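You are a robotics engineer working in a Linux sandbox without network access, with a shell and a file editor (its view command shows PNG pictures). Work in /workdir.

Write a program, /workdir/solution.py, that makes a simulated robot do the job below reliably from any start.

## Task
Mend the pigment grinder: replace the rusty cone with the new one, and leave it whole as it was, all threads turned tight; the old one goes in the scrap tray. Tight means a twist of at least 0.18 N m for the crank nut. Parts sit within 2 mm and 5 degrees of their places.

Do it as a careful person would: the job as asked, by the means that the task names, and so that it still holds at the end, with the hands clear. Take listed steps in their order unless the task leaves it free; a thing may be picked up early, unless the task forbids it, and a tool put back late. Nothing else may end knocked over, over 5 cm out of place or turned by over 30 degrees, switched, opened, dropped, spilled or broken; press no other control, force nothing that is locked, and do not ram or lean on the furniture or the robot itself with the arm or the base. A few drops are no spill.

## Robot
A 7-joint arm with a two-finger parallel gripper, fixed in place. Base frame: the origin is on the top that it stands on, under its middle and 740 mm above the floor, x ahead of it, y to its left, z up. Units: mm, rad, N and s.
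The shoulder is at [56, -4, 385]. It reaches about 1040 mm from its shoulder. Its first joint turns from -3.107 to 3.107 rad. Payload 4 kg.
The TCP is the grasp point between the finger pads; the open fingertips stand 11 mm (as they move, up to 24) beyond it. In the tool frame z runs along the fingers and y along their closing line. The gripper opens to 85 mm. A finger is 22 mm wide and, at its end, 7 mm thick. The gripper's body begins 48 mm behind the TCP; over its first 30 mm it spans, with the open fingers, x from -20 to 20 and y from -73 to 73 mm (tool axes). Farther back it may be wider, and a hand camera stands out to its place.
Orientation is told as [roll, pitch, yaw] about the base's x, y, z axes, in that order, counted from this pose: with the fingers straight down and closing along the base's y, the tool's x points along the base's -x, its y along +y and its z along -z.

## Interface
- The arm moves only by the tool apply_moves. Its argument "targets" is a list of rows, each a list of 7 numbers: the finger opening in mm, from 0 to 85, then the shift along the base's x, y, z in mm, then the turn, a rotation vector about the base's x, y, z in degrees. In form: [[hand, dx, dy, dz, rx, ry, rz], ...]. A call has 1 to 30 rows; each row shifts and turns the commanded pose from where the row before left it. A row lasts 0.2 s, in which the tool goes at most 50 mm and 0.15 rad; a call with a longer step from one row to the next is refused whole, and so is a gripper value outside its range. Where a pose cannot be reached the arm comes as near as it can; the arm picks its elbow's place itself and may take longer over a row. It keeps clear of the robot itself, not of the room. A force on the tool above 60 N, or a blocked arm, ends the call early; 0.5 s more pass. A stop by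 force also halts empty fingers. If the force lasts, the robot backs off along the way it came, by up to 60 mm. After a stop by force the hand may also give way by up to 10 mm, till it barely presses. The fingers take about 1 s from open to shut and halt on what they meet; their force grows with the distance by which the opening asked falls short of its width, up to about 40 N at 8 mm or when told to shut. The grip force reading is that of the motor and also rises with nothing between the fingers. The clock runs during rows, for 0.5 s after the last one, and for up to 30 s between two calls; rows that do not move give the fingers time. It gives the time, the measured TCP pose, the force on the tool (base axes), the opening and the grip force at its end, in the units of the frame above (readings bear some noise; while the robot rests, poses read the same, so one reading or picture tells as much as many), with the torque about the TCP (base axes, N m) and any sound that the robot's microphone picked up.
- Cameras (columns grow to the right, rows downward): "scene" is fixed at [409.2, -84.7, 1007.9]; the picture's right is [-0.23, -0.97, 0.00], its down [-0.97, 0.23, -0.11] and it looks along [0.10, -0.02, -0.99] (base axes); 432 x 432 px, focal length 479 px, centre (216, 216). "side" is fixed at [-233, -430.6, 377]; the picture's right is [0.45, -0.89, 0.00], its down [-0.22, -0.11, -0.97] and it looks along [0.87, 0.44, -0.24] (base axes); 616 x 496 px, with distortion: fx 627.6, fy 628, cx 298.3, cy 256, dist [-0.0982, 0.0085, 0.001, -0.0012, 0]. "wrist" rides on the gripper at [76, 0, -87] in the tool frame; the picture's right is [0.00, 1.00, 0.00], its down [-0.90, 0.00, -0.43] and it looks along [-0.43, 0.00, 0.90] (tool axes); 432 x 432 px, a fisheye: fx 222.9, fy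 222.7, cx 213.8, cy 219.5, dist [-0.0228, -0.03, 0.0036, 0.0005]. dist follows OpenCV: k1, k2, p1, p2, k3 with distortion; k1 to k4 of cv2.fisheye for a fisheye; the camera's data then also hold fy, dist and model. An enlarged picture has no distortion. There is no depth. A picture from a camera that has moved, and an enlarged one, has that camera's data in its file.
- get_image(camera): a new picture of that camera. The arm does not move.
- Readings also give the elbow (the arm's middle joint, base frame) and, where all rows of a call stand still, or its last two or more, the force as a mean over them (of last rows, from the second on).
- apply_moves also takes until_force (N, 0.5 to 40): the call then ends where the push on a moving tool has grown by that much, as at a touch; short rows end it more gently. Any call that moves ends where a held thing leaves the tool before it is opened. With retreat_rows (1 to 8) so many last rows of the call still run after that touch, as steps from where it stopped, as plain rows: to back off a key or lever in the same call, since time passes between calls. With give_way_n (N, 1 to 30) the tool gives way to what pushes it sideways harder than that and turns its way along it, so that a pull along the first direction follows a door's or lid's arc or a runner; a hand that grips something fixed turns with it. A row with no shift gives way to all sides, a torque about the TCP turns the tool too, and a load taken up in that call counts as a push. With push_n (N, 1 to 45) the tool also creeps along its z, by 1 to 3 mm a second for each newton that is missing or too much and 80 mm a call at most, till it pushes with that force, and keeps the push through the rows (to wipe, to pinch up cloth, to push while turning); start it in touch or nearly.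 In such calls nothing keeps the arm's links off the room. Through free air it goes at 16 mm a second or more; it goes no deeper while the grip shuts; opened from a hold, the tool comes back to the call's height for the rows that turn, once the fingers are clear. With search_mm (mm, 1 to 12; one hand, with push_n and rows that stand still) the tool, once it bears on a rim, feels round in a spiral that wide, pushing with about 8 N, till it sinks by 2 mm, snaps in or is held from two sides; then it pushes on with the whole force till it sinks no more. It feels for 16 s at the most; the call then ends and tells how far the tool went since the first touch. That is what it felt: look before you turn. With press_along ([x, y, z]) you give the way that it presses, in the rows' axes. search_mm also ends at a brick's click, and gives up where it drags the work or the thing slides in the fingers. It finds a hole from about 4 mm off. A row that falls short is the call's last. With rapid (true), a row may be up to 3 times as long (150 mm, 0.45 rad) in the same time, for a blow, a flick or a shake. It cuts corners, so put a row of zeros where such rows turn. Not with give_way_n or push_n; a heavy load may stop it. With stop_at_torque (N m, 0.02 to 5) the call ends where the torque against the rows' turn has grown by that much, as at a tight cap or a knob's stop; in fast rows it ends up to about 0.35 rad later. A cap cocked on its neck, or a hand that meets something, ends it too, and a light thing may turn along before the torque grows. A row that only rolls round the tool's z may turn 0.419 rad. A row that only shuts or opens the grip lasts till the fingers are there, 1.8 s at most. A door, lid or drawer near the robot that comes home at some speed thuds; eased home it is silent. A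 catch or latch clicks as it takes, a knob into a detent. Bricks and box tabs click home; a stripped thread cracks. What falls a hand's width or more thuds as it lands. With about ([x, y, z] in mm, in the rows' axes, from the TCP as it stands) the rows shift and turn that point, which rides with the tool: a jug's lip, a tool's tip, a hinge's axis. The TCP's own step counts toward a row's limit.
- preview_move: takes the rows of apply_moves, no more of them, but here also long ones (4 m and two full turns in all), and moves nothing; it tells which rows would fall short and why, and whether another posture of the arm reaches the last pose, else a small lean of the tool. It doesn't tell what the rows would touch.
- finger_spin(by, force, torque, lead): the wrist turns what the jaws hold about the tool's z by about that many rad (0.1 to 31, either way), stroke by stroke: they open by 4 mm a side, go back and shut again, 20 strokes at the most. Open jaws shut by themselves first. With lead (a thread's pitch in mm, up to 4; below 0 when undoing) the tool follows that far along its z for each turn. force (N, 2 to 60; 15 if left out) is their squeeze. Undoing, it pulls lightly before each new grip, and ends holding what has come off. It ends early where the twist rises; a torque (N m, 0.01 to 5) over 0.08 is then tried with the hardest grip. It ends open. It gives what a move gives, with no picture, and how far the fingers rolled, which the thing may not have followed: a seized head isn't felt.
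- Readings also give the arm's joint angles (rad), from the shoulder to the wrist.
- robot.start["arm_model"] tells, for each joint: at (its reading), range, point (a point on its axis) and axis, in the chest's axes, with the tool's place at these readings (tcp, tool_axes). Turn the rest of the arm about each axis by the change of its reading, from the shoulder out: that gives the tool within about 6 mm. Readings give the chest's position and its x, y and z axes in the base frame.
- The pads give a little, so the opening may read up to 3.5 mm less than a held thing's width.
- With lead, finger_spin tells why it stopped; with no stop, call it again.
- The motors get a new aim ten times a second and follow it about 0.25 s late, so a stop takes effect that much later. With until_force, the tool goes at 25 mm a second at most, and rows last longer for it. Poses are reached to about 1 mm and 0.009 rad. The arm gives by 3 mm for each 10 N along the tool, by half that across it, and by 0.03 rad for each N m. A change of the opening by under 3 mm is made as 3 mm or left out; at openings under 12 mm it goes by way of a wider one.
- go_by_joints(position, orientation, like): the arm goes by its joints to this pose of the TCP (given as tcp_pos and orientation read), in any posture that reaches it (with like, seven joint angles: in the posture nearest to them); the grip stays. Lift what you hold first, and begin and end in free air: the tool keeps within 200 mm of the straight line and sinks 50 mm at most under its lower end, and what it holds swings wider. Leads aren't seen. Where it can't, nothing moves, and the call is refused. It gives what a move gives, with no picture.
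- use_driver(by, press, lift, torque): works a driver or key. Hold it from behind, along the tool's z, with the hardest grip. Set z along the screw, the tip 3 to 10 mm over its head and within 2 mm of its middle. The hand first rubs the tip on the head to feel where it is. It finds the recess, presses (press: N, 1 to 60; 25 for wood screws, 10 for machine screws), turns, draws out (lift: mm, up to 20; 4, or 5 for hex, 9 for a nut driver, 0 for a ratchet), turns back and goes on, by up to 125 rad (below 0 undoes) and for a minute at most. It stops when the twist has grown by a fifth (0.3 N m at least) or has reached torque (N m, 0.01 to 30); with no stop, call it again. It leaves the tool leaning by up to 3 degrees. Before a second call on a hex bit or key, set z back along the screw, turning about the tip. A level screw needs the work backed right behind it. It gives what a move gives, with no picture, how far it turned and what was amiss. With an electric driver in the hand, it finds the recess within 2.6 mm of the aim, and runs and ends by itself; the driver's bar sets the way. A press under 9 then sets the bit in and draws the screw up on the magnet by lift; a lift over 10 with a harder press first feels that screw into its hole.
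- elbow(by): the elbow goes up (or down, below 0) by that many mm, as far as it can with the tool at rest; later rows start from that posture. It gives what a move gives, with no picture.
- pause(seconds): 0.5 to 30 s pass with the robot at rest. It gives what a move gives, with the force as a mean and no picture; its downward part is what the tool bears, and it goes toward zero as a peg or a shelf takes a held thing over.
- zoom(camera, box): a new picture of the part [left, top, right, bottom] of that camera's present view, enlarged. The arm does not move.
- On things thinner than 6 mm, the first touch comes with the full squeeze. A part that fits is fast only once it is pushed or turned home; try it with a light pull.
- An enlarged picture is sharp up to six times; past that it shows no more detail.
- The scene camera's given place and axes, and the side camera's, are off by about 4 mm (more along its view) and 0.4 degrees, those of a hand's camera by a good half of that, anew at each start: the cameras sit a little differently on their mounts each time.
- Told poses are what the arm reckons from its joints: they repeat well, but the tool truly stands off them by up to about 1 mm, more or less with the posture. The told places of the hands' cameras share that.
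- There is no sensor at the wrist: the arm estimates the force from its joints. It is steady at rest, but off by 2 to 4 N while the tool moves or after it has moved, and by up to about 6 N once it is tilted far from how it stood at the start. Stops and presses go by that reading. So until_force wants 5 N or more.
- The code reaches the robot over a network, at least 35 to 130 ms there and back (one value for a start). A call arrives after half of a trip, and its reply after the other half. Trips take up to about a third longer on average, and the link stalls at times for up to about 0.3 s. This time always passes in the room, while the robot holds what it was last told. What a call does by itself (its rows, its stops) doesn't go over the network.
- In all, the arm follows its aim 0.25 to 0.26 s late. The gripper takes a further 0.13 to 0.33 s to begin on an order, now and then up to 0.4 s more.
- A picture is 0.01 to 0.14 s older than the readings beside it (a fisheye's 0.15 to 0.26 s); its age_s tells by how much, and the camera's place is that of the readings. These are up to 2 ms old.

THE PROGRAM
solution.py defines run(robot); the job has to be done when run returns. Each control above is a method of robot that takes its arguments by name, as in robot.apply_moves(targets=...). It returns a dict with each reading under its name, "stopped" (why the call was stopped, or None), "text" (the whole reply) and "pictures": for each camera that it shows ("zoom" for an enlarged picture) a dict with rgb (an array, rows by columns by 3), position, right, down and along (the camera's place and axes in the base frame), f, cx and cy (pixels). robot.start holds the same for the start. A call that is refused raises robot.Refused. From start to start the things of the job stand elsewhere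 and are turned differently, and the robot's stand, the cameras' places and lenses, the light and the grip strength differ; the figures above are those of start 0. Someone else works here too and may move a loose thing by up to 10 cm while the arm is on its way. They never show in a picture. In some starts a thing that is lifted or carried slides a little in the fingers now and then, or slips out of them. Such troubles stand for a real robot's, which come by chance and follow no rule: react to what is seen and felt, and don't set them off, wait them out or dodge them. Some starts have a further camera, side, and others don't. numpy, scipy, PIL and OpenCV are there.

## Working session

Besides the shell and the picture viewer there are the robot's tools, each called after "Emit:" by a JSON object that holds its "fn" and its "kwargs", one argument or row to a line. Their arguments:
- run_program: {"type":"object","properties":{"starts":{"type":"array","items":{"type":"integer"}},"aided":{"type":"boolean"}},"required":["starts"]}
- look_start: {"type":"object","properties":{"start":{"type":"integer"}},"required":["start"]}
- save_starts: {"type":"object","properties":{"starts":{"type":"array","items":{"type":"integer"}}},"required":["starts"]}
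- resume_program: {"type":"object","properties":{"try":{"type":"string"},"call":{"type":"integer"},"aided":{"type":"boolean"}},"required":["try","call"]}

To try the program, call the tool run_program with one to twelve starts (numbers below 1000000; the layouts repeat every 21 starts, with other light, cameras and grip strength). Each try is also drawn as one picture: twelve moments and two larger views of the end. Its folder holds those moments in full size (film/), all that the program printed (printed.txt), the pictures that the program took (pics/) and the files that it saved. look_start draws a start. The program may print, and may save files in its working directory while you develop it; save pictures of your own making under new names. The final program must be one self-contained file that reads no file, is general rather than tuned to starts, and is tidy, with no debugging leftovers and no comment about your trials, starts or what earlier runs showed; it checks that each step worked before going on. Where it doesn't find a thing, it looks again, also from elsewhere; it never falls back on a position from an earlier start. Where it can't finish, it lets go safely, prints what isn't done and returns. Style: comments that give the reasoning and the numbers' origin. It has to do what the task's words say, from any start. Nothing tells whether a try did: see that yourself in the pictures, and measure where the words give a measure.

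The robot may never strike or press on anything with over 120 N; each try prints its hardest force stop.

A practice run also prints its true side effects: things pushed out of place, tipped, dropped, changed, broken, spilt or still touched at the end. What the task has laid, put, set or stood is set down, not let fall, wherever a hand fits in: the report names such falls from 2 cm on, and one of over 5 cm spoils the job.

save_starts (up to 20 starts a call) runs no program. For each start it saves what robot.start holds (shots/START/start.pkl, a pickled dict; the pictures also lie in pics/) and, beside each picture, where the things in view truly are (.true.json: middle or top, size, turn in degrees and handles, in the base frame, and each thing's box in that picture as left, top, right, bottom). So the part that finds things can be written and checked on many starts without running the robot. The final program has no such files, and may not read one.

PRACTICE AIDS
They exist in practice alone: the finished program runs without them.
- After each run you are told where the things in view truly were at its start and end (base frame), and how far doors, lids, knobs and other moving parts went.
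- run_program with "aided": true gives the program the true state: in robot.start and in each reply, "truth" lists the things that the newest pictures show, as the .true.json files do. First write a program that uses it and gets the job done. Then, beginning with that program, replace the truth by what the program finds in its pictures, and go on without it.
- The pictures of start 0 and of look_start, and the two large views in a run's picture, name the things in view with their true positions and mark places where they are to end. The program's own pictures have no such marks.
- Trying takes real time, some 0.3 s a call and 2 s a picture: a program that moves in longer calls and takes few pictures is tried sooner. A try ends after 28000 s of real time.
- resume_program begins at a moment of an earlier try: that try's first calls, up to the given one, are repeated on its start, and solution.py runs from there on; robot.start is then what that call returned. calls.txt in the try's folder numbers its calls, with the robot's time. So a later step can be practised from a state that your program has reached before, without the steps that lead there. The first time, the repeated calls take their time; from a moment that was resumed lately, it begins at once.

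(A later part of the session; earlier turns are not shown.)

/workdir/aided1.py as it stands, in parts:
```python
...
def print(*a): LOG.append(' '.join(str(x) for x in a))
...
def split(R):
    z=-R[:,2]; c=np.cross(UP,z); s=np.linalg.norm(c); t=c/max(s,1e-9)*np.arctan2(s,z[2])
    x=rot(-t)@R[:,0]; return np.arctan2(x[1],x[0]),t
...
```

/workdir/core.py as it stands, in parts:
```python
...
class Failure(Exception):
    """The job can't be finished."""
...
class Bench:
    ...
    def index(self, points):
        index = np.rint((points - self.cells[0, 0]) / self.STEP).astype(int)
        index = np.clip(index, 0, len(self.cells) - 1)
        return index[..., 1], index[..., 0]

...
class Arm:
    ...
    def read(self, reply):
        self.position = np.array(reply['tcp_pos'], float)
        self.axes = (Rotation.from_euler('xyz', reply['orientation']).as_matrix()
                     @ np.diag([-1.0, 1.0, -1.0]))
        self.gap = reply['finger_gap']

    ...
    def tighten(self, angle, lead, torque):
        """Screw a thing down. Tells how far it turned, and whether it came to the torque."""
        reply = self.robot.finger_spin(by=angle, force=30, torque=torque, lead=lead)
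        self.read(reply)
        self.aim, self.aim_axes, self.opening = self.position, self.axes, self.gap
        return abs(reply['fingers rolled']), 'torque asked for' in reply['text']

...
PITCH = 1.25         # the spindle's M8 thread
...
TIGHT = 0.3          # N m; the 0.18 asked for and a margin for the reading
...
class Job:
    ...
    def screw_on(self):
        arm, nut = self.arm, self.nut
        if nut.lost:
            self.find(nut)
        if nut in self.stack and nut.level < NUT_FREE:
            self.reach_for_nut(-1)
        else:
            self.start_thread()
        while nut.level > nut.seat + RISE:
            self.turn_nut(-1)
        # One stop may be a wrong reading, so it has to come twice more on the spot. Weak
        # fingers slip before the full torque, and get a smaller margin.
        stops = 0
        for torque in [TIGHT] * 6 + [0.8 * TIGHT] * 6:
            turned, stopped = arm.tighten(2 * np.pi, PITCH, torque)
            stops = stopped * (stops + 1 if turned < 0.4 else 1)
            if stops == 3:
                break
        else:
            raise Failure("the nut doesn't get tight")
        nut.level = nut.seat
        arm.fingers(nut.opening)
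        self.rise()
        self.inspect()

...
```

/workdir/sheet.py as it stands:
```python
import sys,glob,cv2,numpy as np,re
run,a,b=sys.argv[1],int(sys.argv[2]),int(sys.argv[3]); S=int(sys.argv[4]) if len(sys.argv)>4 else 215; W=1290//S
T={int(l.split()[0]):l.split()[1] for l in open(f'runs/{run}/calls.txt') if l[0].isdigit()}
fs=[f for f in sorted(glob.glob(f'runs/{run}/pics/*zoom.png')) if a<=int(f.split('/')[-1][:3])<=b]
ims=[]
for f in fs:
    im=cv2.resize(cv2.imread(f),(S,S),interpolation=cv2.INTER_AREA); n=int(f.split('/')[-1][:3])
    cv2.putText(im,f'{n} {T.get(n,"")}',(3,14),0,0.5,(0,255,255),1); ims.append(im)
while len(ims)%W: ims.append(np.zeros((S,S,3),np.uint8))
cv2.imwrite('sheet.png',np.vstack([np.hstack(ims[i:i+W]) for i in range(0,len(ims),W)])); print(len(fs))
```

```bash
cd /workdir; python sheet.py 061_start127 100 700 128
```

```text
98
```

View /workdir/sheet.png

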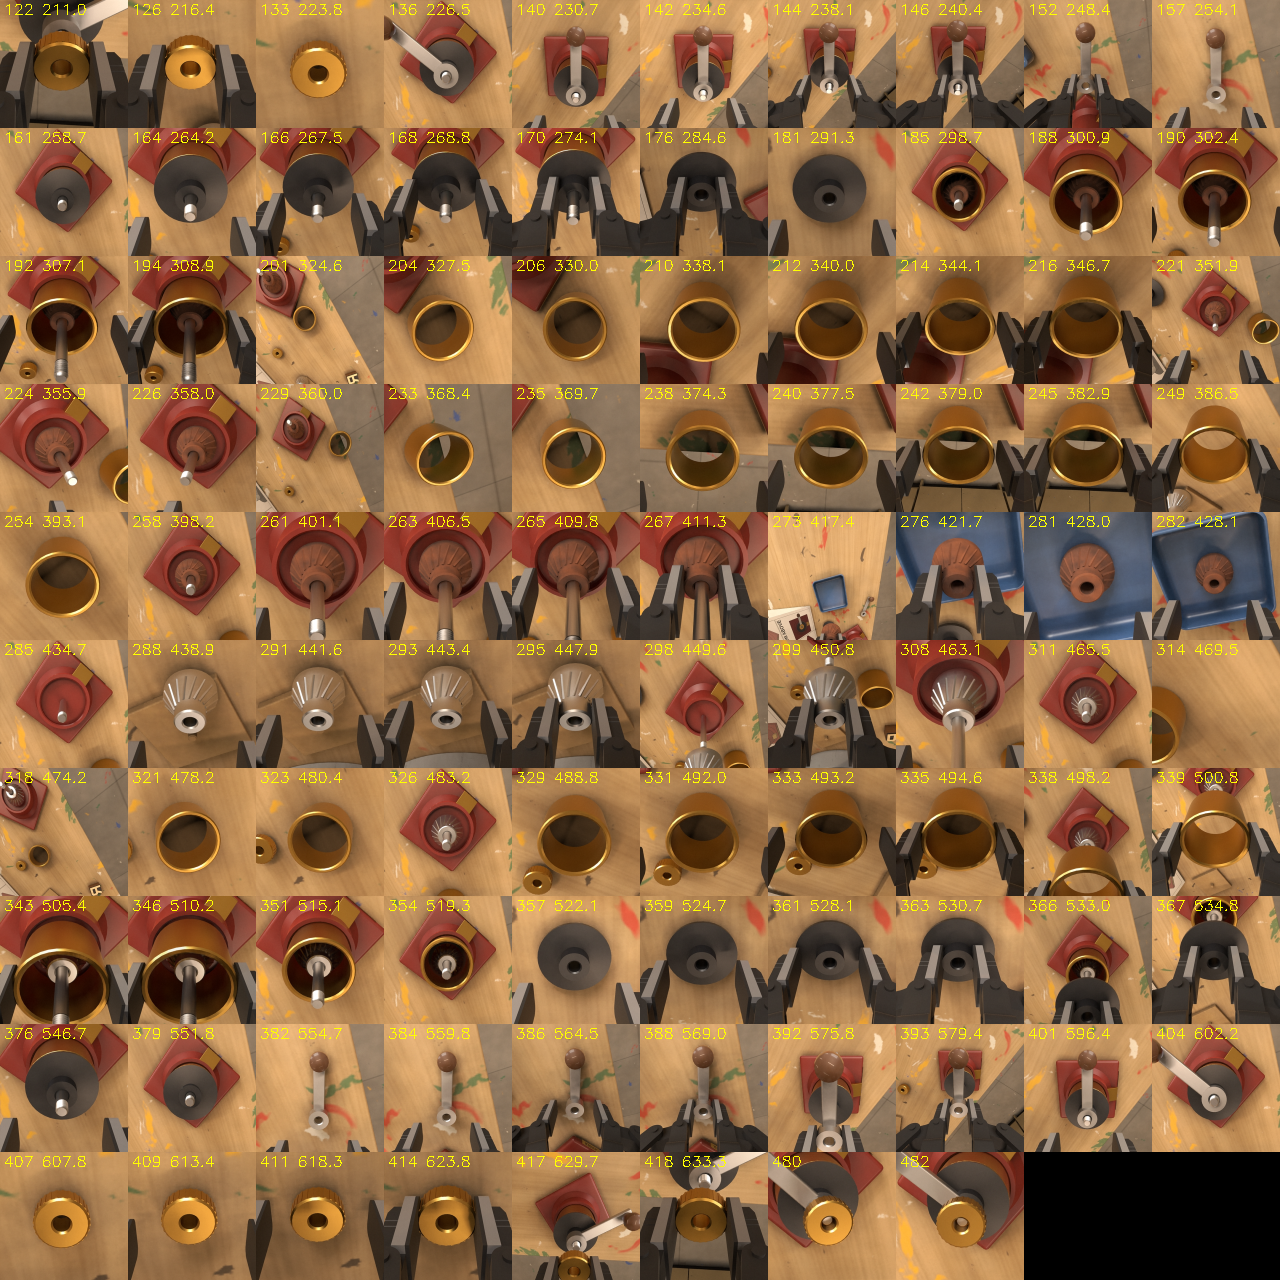

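```bash
cd /workdir; python - <<'EOF'
s=open('core.py').read()
old=s[s.index("        # One stop may be a wrong reading, so it has to come twice more"):s.index("        else:\n            raise Failure(\"the nut doesn't get tight\")")]
new='''        # One stop may be a wrong reading, so it has to come twice more on the spot. Weak fingers
        # may slip on the tight nut in between; if they keep slipping, they get a smaller margin.
        stops = []
        for torque in [TIGHT] * 6 + [0.8 * TIGHT] * 6:
            turned, stopped = arm.tighten(2 * np.pi, PITCH, torque)
            stops += [turned] * stopped
            if sum(turned < 0.4 for turned in stops[1:]) == 2:
                break
'''
new='''        # One stop may be a wrong reading, so it has to come twice more on the spot. Weak fingers
        # may slip on the tight nut in between; if they keep slipping, they get a smaller margin.
        stops = 0
        for torque in [TIGHT] * 6 + [0.8 * TIGHT] * 6:
            turned, stopped = arm.tighten(2 * np.pi, PITCH, torque)
            if stopped and (stops == 0 or turned < 0.4):
                stops += 1
            if stops == 3:
                break
'''
s=s.replace(old,new); open('core.py','w').write(s)
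EOF
diff core.py core_v11.py; cp core.py core_v12.py
cat > solution.py <<'EOF'
import numpy as np
def run(robot):
    def truth():
        r = robot.zoom(camera='wrist', box=[100,100,330,330])
        return [(x['name'], x.get('yaw')) for x in r.get('truth',[]) if x['name'] in ('crank nut','grinder crank','pigment grinder')]
    stops = 0
    for torque in [0.3] * 6 + [0.24] * 6:
        r = robot.finger_spin(by=2*np.pi, force=30, torque=torque, lead=1.25)
        turned, stopped = abs(r['fingers rolled']), 'torque asked for' in r['text']
        print('tighten', turned, stopped)
        if stopped and (stops == 0 or turned < 0.4):
            stops += 1
        if stops == 3:
            break
    print(truth())
    for tq in (0.14, 0.18, 0.2, 0.24, 0.3):
        r = robot.finger_spin(by=-0.6, force=30, torque=tq, lead=-1.25)
        print('undo', tq, r['fingers rolled'], r['text'].split('stopped:')[-1][:70].replace('\n',' '), truth())
EOF
```

```text
1659,1660c1659,1660
<         # One stop may be a wrong reading, so it has to come twice more on the spot. Weak fingers
<         # may slip on the tight nut in between; if they keep slipping, they get a smaller margin.
---
>         # One stop may be a wrong reading, so it has to come twice more on the spot. Weak
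>         # fingers slip before the full torque, and get a smaller margin.
1664,1665c1664
<             if stopped and (stops == 0 or turned < 0.4):
<                 stops += 1
---
>             stops = stopped * (stops + 1 if turned < 0.4 else 1)
```

Emit:
{"fn": "resume_program", "kwargs": {
  "try": "061_start124",
  "call": 363,
  "aided": true
}}

```text
start 124: the program ran to its end; ended at 714 s after 15 calls; force stops 0; side effects: none; picture: runs/063_start124/film.png
truly, at the start (base frame, mm): pigment grinder middle [233.0, 488.0, 65.0], turned 117.0 degrees; new cone middle [154.0, 235.0, 25.0], turned 110.0 degrees; grinder hopper middle [233.0, 488.0, 68.0], turned 117.0 degrees; hopper cover middle [233.0, 488.0, 95.0], turned 117.0 degrees; grinder crank middle [219.0, 514.0, 121.0], turned 117.0 degrees; crank nut middle [233.0, 488.0, 128.0], turned 117.0 degrees; scrap top [159.0, 662.0, 4.0], turned 72.0 degrees; grinder leaflet middle [-32.0, 442.0, 133.0], turned 90.0 degrees; etching paper middle [-270.0, 310.0, 110.0], its own corners [[-195.0, 405.0, 110.0], [-345.0, 405.0, 110.0], [-345.0, 215.0, 110.0], [-195.0, 215.0, 110.0]], 100% lying open
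truly, at the end (base frame, mm): pigment grinder middle [232.0, 488.0, 65.0], turned 117.0 degrees; grinder hopper middle [232.0, 488.0, 68.0], turned 117.0 degrees; hopper cover middle [233.0, 488.0, 95.0], turned 117.0 degrees; grinder crank middle [219.0, 514.0, 121.0], turned 117.0 degrees; crank nut middle [232.0, 488.0, 128.0], turned -136.0 degrees; rusty cone middle [159.0, 663.0, 21.0], turned 128.0 degrees; scrap top [159.0, 662.0, 4.0], turned 72.0 degrees; scrap tray middle [159.0, 662.0, 13.0], turned 72.0 degrees; grinder leaflet middle [-32.0, 442.0, 133.0], turned 90.0 degrees; spares board middle [154.0, 235.0, 9.0], turned 110.0 degrees; white flat box right back ear middle [184.0, 499.0, -168.0], turned to 0.0 degrees (shut 90.0, open 0.0); letter r block middle [282.0, 200.0, 12.0], turned 76.0 degrees; white flat box right side middle [185.0, 397.0, -168.0], turned to 0.0 degrees (shut 90.0, open 0.0); white flat box right lid wing middle [174.0, 600.0, -168.0], turned to 0.0 degrees (shut 90.0, open 0.0); white flat box back wall middle [70.0, 500.0, -168.0], turned to -0.0 degrees (shut 90.0, open 0.0); white flat box middle [70.0, 397.0, -168.0], turned 0.0 degrees
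truly, parts that move: white flat box right back ear turns from 90 (shut) to 0 (open) degrees: 0 at the start, 0 to 0 on the way, 0 at the end; white flat box right side turns from 90 (shut) to 0 (open) degrees: 0 at the start, 0 to 0 on the way, 0 at the end; white flat box right lid wing turns from 90 (shut) to 0 (open) degrees: 0 at the start, 0 to 0 on the way, 0 at the end; white flat box back wall turns from 90 (shut) to 0 (open) degrees: -0 at the start, -0 to -0 on the way, -0 at the end
tighten 5.707 True
tighten 0.0 True
tighten 4.73 True
tighten 0.0 True
[('pigment grinder', 117.0), ('grinder crank', 117.0), ('crank nut', -147.0)]
undo 0.14 -0.017  the twist at the wrist rose to the torque asked for [('pigment grinder', 117.0), ('grinder crank', 117.0), ('crank nut', -146.0)]
undo 0.18 -0.017  the twist at the wrist rose to the torque asked for [('pigment grinder', 117.0), ('grinder crank', 117.0), ('crank nut', -145.0)]
undo 0.2 -0.017  the twist at the wrist rose to the torque asked for [('pigment grinder', 117.0), ('grinder crank', 117.0), ('crank nut', -141.0)]
undo 0.24 -0.017  the twist at the wrist rose to the torque asked for [('pigment grinder', 117.0), ('grinder crank', 117.0), ('crank nut', -139.0)]
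undo 0.3 -0.017  the twist at the wrist rose to the torque asked for [('pigment grinder', 117.0), ('grinder crank', 117.0), ('crank nut', -136.0)]
```

```bash
cd /workdir; cp core_v12.py solution.py; cat runs/063_start124/printed.txt
```

```text
tighten 5.707 True
tighten 0.0 True
tighten 4.73 True
tighten 0.0 True
[('pigment grinder', 117.0), ('grinder crank', 117.0), ('crank nut', -147.0)]
undo 0.14 -0.017  the twist at the wrist rose to the torque asked for [('pigment grinder', 117.0), ('grinder crank', 117.0), ('crank nut', -146.0)]
undo 0.18 -0.017  the twist at the wrist rose to the torque asked for [('pigment grinder', 117.0), ('grinder crank', 117.0), ('crank nut', -145.0)]
undo 0.2 -0.017  the twist at the wrist rose to the torque asked for [('pigment grinder', 117.0), ('grinder crank', 117.0), ('crank nut', -141.0)]
undo 0.24 -0.017  the twist at the wrist rose to the torque asked for [('pigment grinder', 117.0), ('grinder crank', 117.0), ('crank nut', -139.0)]
undo 0.3 -0.017  the twist at the wrist rose to the torque asked for [('pigment grinder', 117.0), ('grinder crank', 117.0), ('crank nut', -136.0)]
```

```bash
cd /workdir; cmp solution.py core_v12.py && echo "solution.py is v12"; python -c "import ast;ast.parse(open('solution.py').read());print('parses')"; awk 'length>100' solution.py | wc -l; sed -n 1649,1674p solution.py; ls runs | tail -4
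```

```text
solution.py is v12
parses
0
    def screw_on(self):
        arm, nut = self.arm, self.nut
        if nut.lost:
            self.find(nut)
        if nut in self.stack and nut.level < NUT_FREE:
            self.reach_for_nut(-1)
        else:
            self.start_thread()
        while nut.level > nut.seat + RISE:
            self.turn_nut(-1)
        # One stop may be a wrong reading, so it has to come twice more on the spot. Weak fingers
        # may slip on the tight nut in between; if they keep slipping, they get a smaller margin.
        stops = 0
        for torque in [TIGHT] * 6 + [0.8 * TIGHT] * 6:
            turned, stopped = arm.tighten(2 * np.pi, PITCH, torque)
            if stopped and (stops == 0 or turned < 0.4):
                stops += 1
            if stops == 3:
                break
        else:
            raise Failure("the nut doesn't get tight")
        nut.level = nut.seat
        arm.fingers(nut.opening)
        self.rise()
        self.inspect()

061_start131
061_start132
062_start124
063_start124
```

Emit:
{"fn": "run_program", "kwargs": {
  "starts": [133,134,135,136,137,138,139,140,141,142,143,144],
  "aided": false
}}

```text
start 133: the program ran to its end; ended at 600 s after 379 calls; force stops 0; side effects: none; picture: runs/064_start133/film.png
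truly, at the start (base frame, mm): pigment grinder middle [487.0, -92.0, 65.0], turned -20.0 degrees; new cone middle [242.0, -45.0, 25.0], turned -151.0 degrees; grinder hopper middle [487.0, -92.0, 68.0], turned -20.0 degrees; hopper cover middle [487.0, -92.0, 95.0], turned -20.0 degrees; grinder crank middle [514.0, -102.0, 121.0], turned -20.0 degrees; crank nut middle [487.0, -92.0, 128.0], turned -20.0 degrees; scrap top [678.0, -1.0, 4.0], turned 15.0 degrees; grinder leaflet middle [378.0, 139.0, 133.0], turned 0.0 degrees; etching paper middle [260.0, 370.0, 110.0], its own corners [[355.0, 295.0, 110.0], [355.0, 445.0, 110.0], [165.0, 445.0, 110.0], [165.0, 295.0, 110.0]], 100% lying open; scrap tray middle [678.0, -1.0, 13.0], turned 15.0 degrees
truly, at the end (base frame, mm): pigment grinder middle [487.0, -92.0, 65.0], turned -20.0 degrees; new cone middle [486.0, -92.0, 63.0], turned -149.0 degrees; grinder hopper middle [487.0, -92.0, 68.0], turned -20.0 degrees; hopper cover middle [486.0, -92.0, 95.0], turned -21.0 degrees; grinder crank middle [514.0, -102.0, 121.0], turned -20.0 degrees; crank nut middle [487.0, -92.0, 128.0], turned 78.0 degrees; rusty cone middle [678.0, -1.0, 21.0], turned -9.0 degrees; scrap top [678.0, -1.0, 4.0], turned 15.0 degrees; grinder leaflet middle [378.0, 139.0, 133.0], turned 0.0 degrees; scrap tray middle [678.0, -1.0, 13.0], turned 15.0 degrees; spares board middle [198.0, -31.0, 9.0], turned 13.0 degrees; letter r block middle [150.0, -182.0, 12.0], turned -14.0 degrees

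start 134: the program ran to its end; ended at 705 s after 457 calls; force stops 0; side effects: none; picture: runs/064_start134/film.png
truly, at the start (base frame, mm): pigment grinder middle [182.0, 524.0, 65.0], turned 91.0 degrees; new cone middle [158.0, 236.0, 25.0], turned 81.0 degrees; grinder hopper middle [182.0, 524.0, 68.0], turned 91.0 degrees; hopper cover middle [182.0, 524.0, 95.0], turned 91.0 degrees; grinder crank middle [181.0, 553.0, 121.0], turned 91.0 degrees; crank nut middle [182.0, 524.0, 128.0], turned 91.0 degrees; scrap top [154.0, 719.0, 4.0], turned 94.0 degrees; letter r block middle [282.0, 200.0, 12.0], turned 76.0 degrees; spares board middle [158.0, 236.0, 9.0], turned 81.0 degrees
truly, at the end (base frame, mm): pigment grinder middle [181.0, 524.0, 65.0], turned 91.0 degrees; new cone middle [181.0, 524.0, 63.0], turned 91.0 degrees; grinder hopper middle [181.0, 524.0, 68.0], turned 88.0 degrees; hopper cover middle [181.0, 524.0, 95.0], turned 100.0 degrees; grinder crank middle [181.0, 553.0, 121.0], turned 91.0 degrees; crank nut middle [181.0, 524.0, 128.0], turned -167.0 degrees; rusty cone middle [156.0, 716.0, 21.0], turned 104.0 degrees; scrap top [154.0, 719.0, 4.0], turned 94.0 degrees; grinder leaflet middle [-32.0, 460.0, 133.0], turned 90.0 degrees; scrap tray middle [154.0, 719.0, 13.0], turned 94.0 degrees; spares board middle [157.0, 236.0, 9.0], turned 81.0 degrees; letter r block middle [282.0, 200.0, 12.0], turned 76.0 degrees

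start 135: the program ran to its end; ended at 683 s after 445 calls; force stops 0; side effects: none; picture: runs/064_start135/film.png
truly, at the start (base frame, mm): pigment grinder middle [353.0, 379.0, 65.0], turned 50.0 degrees; new cone middle [174.0, 240.0, 25.0], turned -136.0 degrees; grinder hopper middle [353.0, 379.0, 68.0], turned 50.0 degrees; hopper cover middle [353.0, 379.0, 95.0], turned 50.0 degrees; grinder crank middle [372.0, 401.0, 121.0], turned 50.0 degrees; crank nut middle [353.0, 379.0, 128.0], turned 50.0 degrees; scrap top [435.0, 499.0, 4.0], turned 54.0 degrees; scrap tray middle [435.0, 499.0, 13.0], turned 54.0 degrees
truly, at the end (base frame, mm): pigment grinder middle [353.0, 379.0, 65.0], turned 50.0 degrees; new cone middle [352.0, 379.0, 63.0], turned -150.0 degrees; grinder hopper middle [353.0, 379.0, 68.0], turned 46.0 degrees; hopper cover middle [352.0, 379.0, 95.0], turned 50.0 degrees; grinder crank middle [372.0, 400.0, 121.0], turned 48.0 degrees; crank nut middle [353.0, 379.0, 128.0], turned -119.0 degrees; rusty cone middle [436.0, 500.0, 21.0], turned 51.0 degrees; scrap top [436.0, 499.0, 4.0], turned 54.0 degrees; scrap tray middle [436.0, 499.0, 13.0], turned 54.0 degrees; grinder leaflet middle [143.0, 476.0, 133.0], turned 45.0 degrees; spares board middle [134.0, 239.0, 9.0], turned 33.0 degrees; letter r block middle [199.0, 83.0, 12.0], turned 31.0 degrees
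truly, parts that move: white flat box right back ear turns from 90 (shut) to 0 (open) degrees: 0 at the start, 0 to 0 on the way, 0 at the end; white flat box right side turns from 90 (shut) to 0 (open) degrees: 0 at the start, 0 to 0 on the way, 0 at the end

start 136: the program ran to its end; ended at 652 s after 387 calls; force stops 0; side effects: none; picture: runs/064_start136/film.png
truly, at the start (base frame, mm): pigment grinder middle [320.0, 360.0, 65.0], turned 81.0 degrees; new cone middle [128.0, 244.0, 22.0], turned 147.0 degrees; grinder hopper middle [320.0, 360.0, 68.0], turned 81.0 degrees; hopper cover middle [320.0, 360.0, 95.0], turned 81.0 degrees; grinder crank middle [324.0, 389.0, 121.0], turned 81.0 degrees; crank nut middle [320.0, 360.0, 128.0], turned 81.0 degrees; scrap top [470.0, 553.0, 4.0], turned 43.0 degrees; grinder leaflet middle [161.0, 489.0, 133.0], turned 45.0 degrees; etching paper middle [-113.0, 552.0, 110.0], its own corners [[7.0, 566.0, 110.0], [-99.0, 672.0, 110.0], [-233.0, 537.0, 110.0], [-127.0, 431.0, 110.0]], 100% lying open
truly, at the end (base frame, mm): pigment grinder middle [320.0, 360.0, 65.0], turned 81.0 degrees; new cone middle [320.0, 360.0, 63.0], turned 123.0 degrees; grinder hopper middle [320.0, 360.0, 68.0], turned 81.0 degrees; hopper cover middle [319.0, 360.0, 95.0], turned 88.0 degrees; grinder crank middle [325.0, 388.0, 121.0], turned 80.0 degrees; crank nut middle [320.0, 360.0, 128.0], turned -178.0 degrees; rusty cone middle [470.0, 553.0, 21.0], turned 77.0 degrees; scrap top [470.0, 553.0, 4.0], turned 43.0 degrees; grinder leaflet middle [161.0, 489.0, 133.0], turned 45.0 degrees; scrap tray middle [470.0, 553.0, 13.0], turned 43.0 degrees; spares board middle [95.0, 203.0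, 9.0], turned 52.0 degrees; letter r block middle [199.0, 83.0, 12.0], turned 31.0 degrees; white flat box right back ear middle [342.0, 364.0, -168.0], turned to 0.0 degrees (shut 90.0, open 0.0)
truly, parts that move: white flat box right back ear turns from 90 (shut) to 0 (open) degrees: 0 at the start, 0 to 0 on the way, 0 at the end; white flat box right side turns from 90 (shut) to 0 (open) degrees: 0 at the start, 0 to 0 on the way, 0 at the end; white flat box back wall turns from 90 (shut) to 0 (open) degrees: -0 at the start, -0 to -0 on the way, -0 at the end; white flat box right lid wing turns from 90 (shut) to 0 (open) degrees: 0 at the start, 0 to 0 on the way, 0 at the end; white flat box right front ear turns from 90 (shut) to 0 (open) degrees: -0 at the start, -0 to -0 on the way, -0 at the end; white flat box front wall turns from 90 (shut) to 0 (open) degrees: -0 at the start, -0 to -0 on the way, -0 at the end; white flat box lid turns from 90 (shut) to 0 (open) degrees: 0 at the start, 0 to 0 on the way, 0 at the end; watercolour tin lid turns from 0 (shut) to 112 (open) degrees: 112 at the start, 112 to 112 on the way, 112 at the end

start 137: the program ran to its end; ended at 612 s after 368 calls; force stops 0; side effects: none; picture: runs/064_start137/film.png
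truly, at the start (base frame, mm): pigment grinder middle [334.0, 230.0, 65.0], turned -7.0 degrees; new cone middle [186.0, 140.0, 25.0], turned 49.0 degrees; grinder hopper middle [334.0, 230.0, 68.0], turned -7.0 degrees; hopper cover middle [334.0, 230.0, 95.0], turned -7.0 degrees; grinder crank middle [363.0, 226.0, 121.0], turned -7.0 degrees; crank nut middle [334.0, 230.0, 128.0], turned -7.0 degrees; scrap top [547.0, 465.0, 4.0], turned 34.0 degrees; grinder leaflet middle [227.0, 412.0, 133.0], turned 44.0 degrees; scrap tray middle [547.0, 465.0, 13.0], turned 34.0 degrees; letter r block middle [270.0, 13.0, 12.0], turned 31.0 degrees; spares board middle [186.0, 140.0, 9.0], turned 49.0 degrees
truly, at the end (base frame, mm): pigment grinder middle [334.0, 230.0, 65.0], turned -7.0 degrees; new cone middle [333.0, 230.0, 63.0], turned 42.0 degrees; grinder hopper middle [333.0, 230.0, 68.0], turned -7.0 degrees; hopper cover middle [333.0, 230.0, 95.0], turned -8.0 degrees; grinder crank middle [363.0, 226.0, 121.0], turned -7.0 degrees; crank nut middle [334.0, 230.0, 128.0], turned 87.0 degrees; rusty cone middle [547.0, 466.0, 21.0], turned -4.0 degrees; scrap top [547.0, 465.0, 4.0], turned 34.0 degrees; grinder leaflet middle [227.0, 412.0, 133.0], turned 44.0 degrees; spares board middle [186.0, 140.0, 9.0], turned 49.0 degrees; letter r block middle [270.0, 13.0, 12.0], turned 31.0 degrees; scrap tray middle [547.0, 465.0, 13.0], turned 34.0 degrees

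start 138: the program ran to its end; ended at 619 s after 372 calls; force stops 0; side effects: none; picture: runs/064_start138/film.png
truly, at the start (base frame, mm): pigment grinder middle [224.0, 481.0, 65.0], turned 135.0 degrees; new cone middle [177.0, 274.0, 23.0], turned -125.0 degrees; grinder hopper middle [224.0, 481.0, 68.0], turned 135.0 degrees; hopper cover middle [224.0, 481.0, 95.0], turned 135.0 degrees; grinder crank middle [203.0, 502.0, 121.0], turned 135.0 degrees; crank nut middle [224.0, 481.0, 128.0], turned 135.0 degrees; scrap top [154.0, 738.0, 4.0], turned 79.0 degrees; grinder leaflet middle [-31.0, 450.0, 133.0], turned 89.0 degrees; etching paper middle [-270.0, 310.0, 110.0], its own corners [[-195.0, 405.0, 110.0], [-345.0, 405.0, 110.0], [-345.0, 215.0, 110.0], [-195.0, 215.0, 110.0]], 100% lying open; etching paper middle [-460.0, 310.0, 110.0], its own corners [[-385.0, 405.0, 110.0], [-535.0, 405.0, 110.0], [-535.0, 215.0, 110.0], [-385.0, 215.0, 110.0]], 100% lying open
truly, at the end (base frame, mm): pigment grinder middle [224.0, 481.0, 65.0], turned 135.0 degrees; new cone middle [224.0, 480.0, 63.0], turned -131.0 degrees; grinder hopper middle [224.0, 481.0, 68.0], turned 135.0 degrees; hopper cover middle [224.0, 481.0, 95.0], turned 139.0 degrees; grinder crank middle [203.0, 501.0, 121.0], turned 136.0 degrees; crank nut middle [224.0, 481.0, 128.0], turned -128.0 degrees; rusty cone middle [154.0, 736.0, 21.0], turned 150.0 degrees; scrap top [154.0, 738.0, 4.0], turned 79.0 degrees; grinder leaflet middle [-31.0, 450.0, 133.0], turned 89.0 degrees; letter r block middle [282.0, 200.0, 12.0], turned 76.0 degrees; spares board middle [136.0, 227.0, 9.0], turned 95.0 degrees; scrap tray middle [154.0, 738.0, 13.0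], turned 79.0 degrees
truly, parts that move: white flat box right back ear turns from 90 (shut) to 0 (open) degrees: 0 at the start, 0 to 0 on the way, 0 at the end; white flat box right side turns from 90 (shut) to 0 (open) degrees: 0 at the start, 0 to 0 on the way, 0 at the end; white flat box right lid wing turns from 90 (shut) to 0 (open) degrees: 0 at the start, 0 to 0 on the way, 0 at the end; white flat box right front ear turns from 90 (shut) to 0 (open) degrees: -0 at the start, -0 to -0 on the way, -0 at the end; watercolour tin lid turns from 0 (shut) to 112 (open) degrees: 112 at the start, 112 to 112 on the way, 112 at the end

start 139: the program ran to its end; ended at 619 s after 388 calls; force stops 0; side effects: none; picture: runs/064_start139/film.png
truly, at the start (base frame, mm): pigment grinder middle [236.0, 493.0, 65.0], turned 113.0 degrees; new cone middle [162.0, 277.0, 22.0], turned -164.0 degrees; grinder hopper middle [236.0, 493.0, 68.0], turned 113.0 degrees; hopper cover middle [236.0, 493.0, 95.0], turned 113.0 degrees; grinder crank middle [224.0, 520.0, 121.0], turned 113.0 degrees; crank nut middle [236.0, 493.0, 128.0], turned 113.0 degrees; scrap top [154.0, 714.0, 4.0], turned 95.0 degrees; letter r block middle [282.0, 200.0, 12.0], turned 76.0 degrees; spares board middle [157.0, 224.0, 9.0], turned 97.0 degrees
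truly, at the end (base frame, mm): pigment grinder middle [236.0, 493.0, 65.0], turned 113.0 degrees; new cone middle [235.0, 493.0, 63.0], turned -163.0 degrees; grinder hopper middle [236.0, 494.0, 68.0], turned 75.0 degrees; hopper cover middle [236.0, 493.0, 95.0], turned 112.0 degrees; grinder crank middle [225.0, 520.0, 121.0], turned 111.0 degrees; crank nut middle [236.0, 493.0, 128.0], turned -140.0 degrees; rusty cone middle [154.0, 712.0, 21.0], turned 125.0 degrees; scrap top [154.0, 714.0, 4.0], turned 95.0 degrees; grinder leaflet middle [-32.0, 460.0, 133.0], turned 90.0 degrees; scrap tray middle [154.0, 714.0, 13.0], turned 95.0 degrees; letter r block middle [282.0, 200.0, 12.0], turned 76.0 degrees; spares board middle [157.0, 224.0, 9.0], turned 97.0 degrees
truly, parts that move: white flat box right back ear turns from 90 (shut) to 0 (open) degrees: 0 at the start, 0 to 0 on the way, 0 at the end; white flat box right side turns from 90 (shut) to 0 (open) degrees: 0 at the start, 0 to 0 on the way, 0 at the end; white flat box right lid wing turns from 90 (shut) to 0 (open) degrees: 0 at the start, 0 to 0 on the way, 0 at the end; watercolour tin lid turns from 0 (shut) to 112 (open) degrees: 112 at the start, 112 to 112 on the way, 112 at the end

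start 140: the program ran to its end; ended at 928 s after 478 calls; force stops 0; side effects: none; picture: runs/064_start140/film.png
truly, at the start (base frame, mm): pigment grinder middle [413.0, -104.0, 65.0], turned 26.0 degrees; new cone middle [215.0, -47.0, 25.0], turned 16.0 degrees; grinder hopper middle [413.0, -104.0, 68.0], turned 26.0 degrees; hopper cover middle [413.0, -104.0, 95.0], turned 26.0 degrees; grinder crank middle [439.0, -91.0, 121.0], turned 26.0 degrees; crank nut middle [413.0, -104.0, 128.0], turned 26.0 degrees; scrap top [598.0, -62.0, 4.0], turned 13.0 degrees; grinder leaflet middle [412.0, 131.0, 133.0], turned 0.0 degrees; etching paper middle [260.0, 370.0, 110.0], its own corners [[355.0, 295.0, 110.0], [355.0, 445.0, 110.0], [165.0, 445.0, 110.0], [165.0, 295.0, 110.0]], 100% lying open; etching paper middle [260.0, 560.0, 110.0], its own corners [[355.0, 485.0, 110.0], [355.0, 635.0, 110.0], [165.0, 635.0, 110.0], [165.0, 485.0, 110.0]], 100% lying open
truly, at the end (base frame, mm): pigment grinder middle [413.0, -104.0, 65.0], turned 26.0 degrees; new cone middle [413.0, -104.0, 63.0], turned 28.0 degrees; grinder hopper middle [413.0, -104.0, 68.0], turned 24.0 degrees; hopper cover middle [413.0, -104.0, 95.0], turned 26.0 degrees; grinder crank middle [439.0, -91.0, 121.0], turned 26.0 degrees; crank nut middle [413.0, -104.0, 128.0], turned 138.0 degrees; rusty cone middle [598.0, -62.0, 21.0], turned 36.0 degrees; scrap top [598.0, -62.0, 4.0], turned 13.0 degrees; grinder leaflet middle [412.0, 131.0, 133.0], turned 0.0 degrees; scrap tray middle [598.0, -62.0, 13.0], turned 13.0 degrees; spares board middle [208.0, -50.0, 9.0], turned 16.0 degrees; letter r block middle [150.0, -182.0, 12.0], turned -14.0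 degrees

start 141: the program ran to its end; ended at 582 s after 371 calls; force stops 0; side effects: none; picture: runs/064_start141/film.png
truly, at the start (base frame, mm): pigment grinder middle [432.0, -17.0, 65.0], turned -4.0 degrees; new cone middle [245.0, 53.0, 25.0], turned 6.0 degrees; grinder hopper middle [432.0, -17.0, 68.0], turned -4.0 degrees; hopper cover middle [432.0, -17.0, 95.0], turned -4.0 degrees; grinder crank middle [461.0, -19.0, 121.0], turned -4.0 degrees; crank nut middle [432.0, -17.0, 128.0], turned -4.0 degrees; scrap top [614.0, 41.0, 4.0], turned -6.0 degrees; grinder leaflet middle [410.0, 232.0, 133.0], turned 0.0 degrees; etching paper middle [260.0, 470.0, 110.0], its own corners [[355.0, 395.0, 110.0], [355.0, 545.0, 110.0], [165.0, 545.0, 110.0], [165.0, 395.0, 110.0]], 100% lying open; scrap tray middle [614.0, 41.0, 13.0], turned -6.0 degrees; spares board middle [201.0, 39.0, 9.0], turned -14.0 degrees
truly, at the end (base frame, mm): pigment grinder middle [432.0, -17.0, 65.0], turned -4.0 degrees; new cone middle [432.0, -16.0, 63.0], turned -13.0 degrees; grinder hopper middle [432.0, -17.0, 68.0], turned -4.0 degrees; hopper cover middle [432.0, -17.0, 95.0], turned -5.0 degrees; grinder crank middle [461.0, -18.0, 121.0], turned -3.0 degrees; crank nut middle [432.0, -17.0, 128.0], turned 98.0 degrees; rusty cone middle [614.0, 40.0, 21.0], turned 3.0 degrees; scrap top [614.0, 41.0, 4.0], turned -6.0 degrees; grinder leaflet middle [410.0, 232.0, 133.0], turned 0.0 degrees; scrap tray middle [614.0, 41.0, 13.0], turned -6.0 degrees; spares board middle [201.0, 39.0, 9.0], turned -14.0 degrees; letter r block middle [150.0, -82.0, 12.0], turned -14.0 degrees

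start 142: the program ran to its end; ended at 633 s after 374 calls; force stops 0; side effects: none; picture: runs/064_start142/film.png
truly, at the start (base frame, mm): pigment grinder middle [154.0, 556.0, 65.0], turned 74.0 degrees; new cone middle [159.0, 231.0, 25.0], turned 121.0 degrees; grinder hopper middle [154.0, 556.0, 68.0], turned 74.0 degrees; hopper cover middle [154.0, 556.0, 95.0], turned 74.0 degrees; grinder crank middle [162.0, 585.0, 121.0], turned 74.0 degrees; crank nut middle [154.0, 556.0, 128.0], turned 74.0 degrees; scrap top [152.0, 721.0, 4.0], turned 98.0 degrees; grinder leaflet middle [-29.0, 483.0, 133.0], turned 91.0 degrees; etching paper middle [-270.0, 310.0, 110.0], its own corners [[-195.0, 405.0, 110.0], [-345.0, 405.0, 110.0], [-345.0, 215.0, 110.0], [-195.0, 215.0, 110.0]], 100% lying open; etching paper middle [-460.0, 310.0, 110.0], its own corners [[-385.0, 405.0, 110.0], [-535.0, 405.0, 110.0], [-535.0, 215.0, 110.0], [-385.0, 215.0, 110.0]], 100% lying open
truly, at the end (base frame, mm): pigment grinder middle [154.0, 557.0, 65.0], turned 73.0 degrees; new cone middle [154.0, 557.0, 63.0], turned 135.0 degrees; grinder hopper middle [154.0, 557.0, 68.0], turned 73.0 degrees; hopper cover middle [154.0, 557.0, 95.0], turned 73.0 degrees; grinder crank middle [161.0, 585.0, 121.0], turned 76.0 degrees; crank nut middle [154.0, 557.0, 128.0], turned 178.0 degrees; rusty cone middle [152.0, 719.0, 21.0], turned 75.0 degrees; scrap top [152.0, 721.0, 4.0], turned 98.0 degrees; grinder leaflet middle [-29.0, 483.0, 133.0], turned 91.0 degrees; scrap tray middle [152.0, 721.0, 13.0], turned 98.0 degrees; spares board middle [159.0, 231.0, 9.0], turned 121.0 degrees; letter r block middle [282.0, 200.0, 12.0], turned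 76.0 degrees

start 143: the program ran to its end; ended at 775 s after 174 calls; force stops 0; side effects: hm nut on the floor; picture: runs/064_start143/film.png
truly, at the start (base frame, mm): pigment grinder middle [536.0, -108.0, 65.0], turned 29.0 degrees; new cone middle [261.0, -25.0, 22.0], turned -87.0 degrees; grinder hopper middle [536.0, -108.0, 68.0], turned 29.0 degrees; hopper cover middle [536.0, -108.0, 95.0], turned 29.0 degrees; grinder crank middle [562.0, -93.0, 121.0], turned 29.0 degrees; crank nut middle [536.0, -108.0, 128.0], turned 29.0 degrees; scrap top [685.0, -50.0, 4.0], turned -6.0 degrees; grinder leaflet middle [388.0, 130.0, 133.0], turned 1.0 degrees; etching paper middle [310.0, 370.0, 110.0], its own corners [[405.0, 295.0, 110.0], [405.0, 445.0, 110.0], [215.0, 445.0, 110.0], [215.0, 295.0, 110.0]], 100% lying open
truly, at the end (base frame, mm): pigment grinder middle [536.0, -108.0, 65.0], turned 29.0 degrees; new cone middle [261.0, -25.0, 22.0], turned -87.0 degrees; grinder hopper middle [536.0, -108.0, 68.0], turned 29.0 degrees; hopper cover middle [536.0, -108.0, 95.0], turned 29.0 degrees; grinder crank middle [562.0, -93.0, 120.0], turned 29.0 degrees; crank nut middle [275.0, -367.0, -731.0], turned -63.0 degrees; scrap top [685.0, -50.0, 4.0], turned -6.0 degrees; grinder leaflet middle [388.0, 130.0, 133.0], turned 1.0 degrees; scrap tray middle [685.0, -50.0, 13.0], turned -6.0 degrees
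Stopped: the nut is nowhere to be seen in a way that it can be taken. Not done: take off the nut; take off the crank; take off the cover; take off the hopper; put the rusty cone into the scrap tray; fit the new cone; fit the hopper; fit the cover; fit the crank; screw on the nut and tighten it.

start 144: the program ran to its end; ended at 605 s after 371 calls; force stops 0; side effects: none; picture: runs/064_start144/film.png
truly, at the start (base frame, mm): pigment grinder middle [434.0, -77.0, 65.0], turned 47.0 degrees; new cone middle [302.0, -12.0, 25.0], turned 44.0 degrees; grinder hopper middle [434.0, -77.0, 68.0], turned 47.0 degrees; hopper cover middle [434.0, -77.0, 95.0], turned 47.0 degrees; grinder crank middle [454.0, -56.0, 121.0], turned 47.0 degrees; crank nut middle [434.0, -77.0, 128.0], turned 47.0 degrees; scrap top [716.0, 11.0, 4.0], turned -6.0 degrees; grinder leaflet middle [399.0, 181.0, 133.0], turned 2.0 degrees; scrap tray middle [716.0, 11.0, 13.0], turned -6.0 degrees; spares board middle [264.0, -11.0, 9.0], turned -11.0 degrees
truly, at the end (base frame, mm): pigment grinder middle [434.0, -77.0, 65.0], turned 47.0 degrees; new cone middle [434.0, -77.0, 63.0], turned 35.0 degrees; grinder hopper middle [435.0, -77.0, 68.0], turned 47.0 degrees; hopper cover middle [434.0, -77.0, 95.0], turned 55.0 degrees; grinder crank middle [454.0, -56.0, 121.0], turned 47.0 degrees; crank nut middle [434.0, -77.0, 128.0], turned 150.0 degrees; rusty cone middle [715.0, 11.0, 21.0], turned 67.0 degrees; scrap top [716.0, 11.0, 4.0], turned -6.0 degrees; spares board middle [264.0, -12.0, 9.0], turned -11.0 degrees; grinder leaflet middle [399.0, 181.0, 133.0], turned 2.0 degrees; letter r block middle [200.0, -132.0, 12.0], turned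 -14.0 degrees; scrap tray middle [716.0, 11.0, 13.0], turned -6.0 degrees
truly, parts that move: white flat box right side turns from 90 (shut) to 0 (open) degrees: 0 at the start, 0 to 0 on the way, 0 at the end; white flat box right back ear turns from 90 (shut) to 0 (open) degrees: 0 at the start, 0 to 0 on the way, 0 at the end; white flat box right front ear turns from 90 (shut) to 0 (open) degrees: -0 at the start, -0 to -0 on the way, -0 at the end; white flat box front wall turns from 90 (shut) to 0 (open) degrees: -0 at the start, -0 to -0 on the way, -0 at the end; white flat box back wall turns from 90 (shut) to 0 (open) degrees: -0 at the start, -0 to -0 on the way, -0 at the end; white flat box inner wall turns from 90 (shut) to 0 (open) degrees: -0 at the start, -0 to -0 on the way, -0 at the end; white flat box right lid wing turns from 90 (shut) to 0 (open) degrees: 0 at the start, 0 to 0 on the way, 0 at the end; white flat box lid flap turns from 90 (shut) to 0 (open) degrees: 0 at the start, 0 to 0 on the way, 0 at the end
```

```bash
cd /workdir; for s in $(seq 133 144); do echo -n "$s: $(wc -l < runs/064_start$s/calls.txt) calls, spins $(grep -c finger_spin runs/064_start$s/calls.txt), printed: "; cat runs/064_start$s/printed.txt | cut -c1-80; echo; done; sed -n 75,115p runs/064_start143/calls.txt | tr '\n' ';'; python sheet.py 064_start143 15 135 160
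```

```text
133: 379 calls, spins 3, printed: 
134: 457 calls, spins 3, printed: 
135: 445 calls, spins 3, printed: 
136: 387 calls, spins 3, printed: 
137: 368 calls, spins 3, printed: 
138: 372 calls, spins 4, printed: 
139: 388 calls, spins 3, printed: 
140: 478 calls, spins 3, printed: 
141: 371 calls, spins 3, printed: 
142: 374 calls, spins 3, printed: 
143: 174 calls, spins 0, printed: Stopped: the nut is nowhere to be seen in a way that it can be taken. Not done: 

144: 371 calls, spins 3, printed: 
75 135.4 s apply_moves;76 137.5 s apply_moves;77 138.3 s apply_moves;78 141.8 s apply_moves;79 143.2 s apply_moves;80 146.7 s apply_moves;81 147.5 s apply_moves;82 148.3 s apply_moves;83 150.3 s apply_moves;84 151.2 s apply_moves;85 154.8 s apply_moves;86 156.2 s apply_moves;87 159.9 s apply_moves;88 160.7 s apply_moves;89 161.5 s apply_moves;90 163.1 s apply_moves;91 163.9 s apply_moves;92 167.7 s apply_moves;93 169.1 s apply_moves;94 172.7 s apply_moves;95 173.7 s apply_moves;96 173.8 s zoom;97 175.3 s apply_moves;98 176.1 s apply_moves;99 180.2 s apply_moves;100 180.3 s zoom;101 181.1 s apply_moves;102 182.3 s apply_moves;103 182.4 s zoom;104 183.9 s apply_moves;105 184.0 s zoom;106 188.4 s apply_moves;107 189.8 s apply_moves;108 190.0 s zoom;109 207.6 s apply_moves;110 207.7 s zoom;111 225.9 s apply_moves;112 226.0 s zoom;113 243.5 s apply_moves;114 243.6 s zoom;115 265.9 s apply_moves;15
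```

View /workdir/sheet.png

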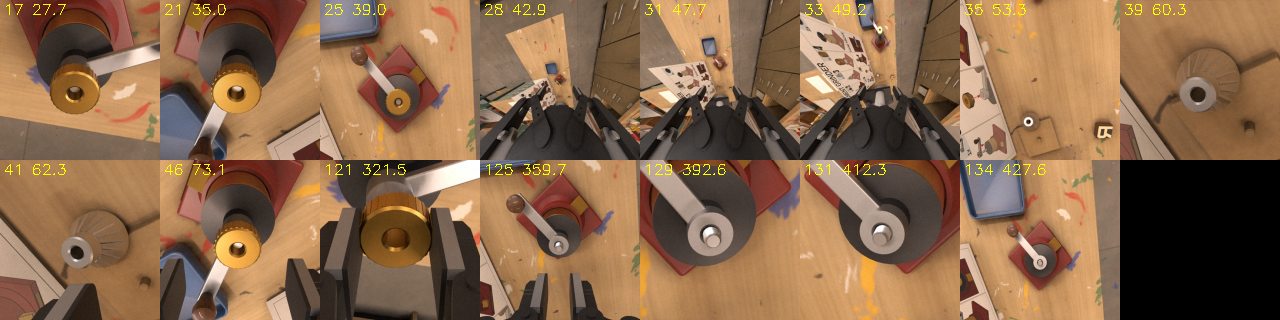

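View /workdir/runs/064_start143/film.png

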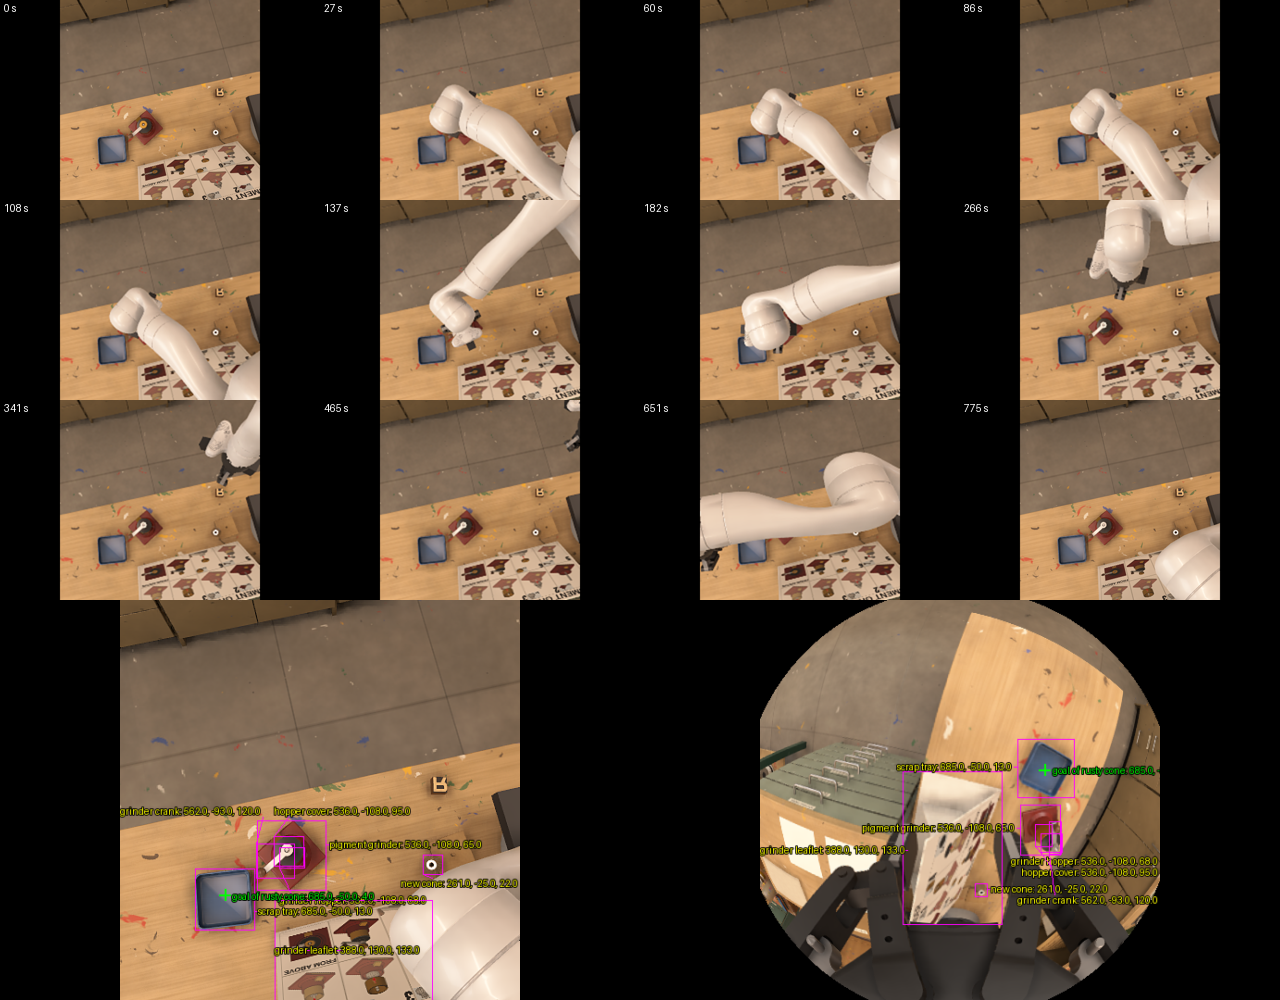

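```bash
cd /workdir; for s in 134 135 140 136 139 133; do python sheet.py 064_start$s 100 800 92; cp sheet.png s$s.png; done; python - <<'EOF'
import cv2,numpy as np
for n,(a,b) in {'A':(134,135),'B':(140,136),'C':(139,133)}.items():
    x,y=cv2.imread(f's{a}.png'),cv2.imread(f's{b}.png')
    cv2.imwrite(n+'.png',np.vstack([x,np.full((14,x.shape[1],3),255,np.uint8),y]))
EOF
```

```text
108
97
105
81
82
78
```

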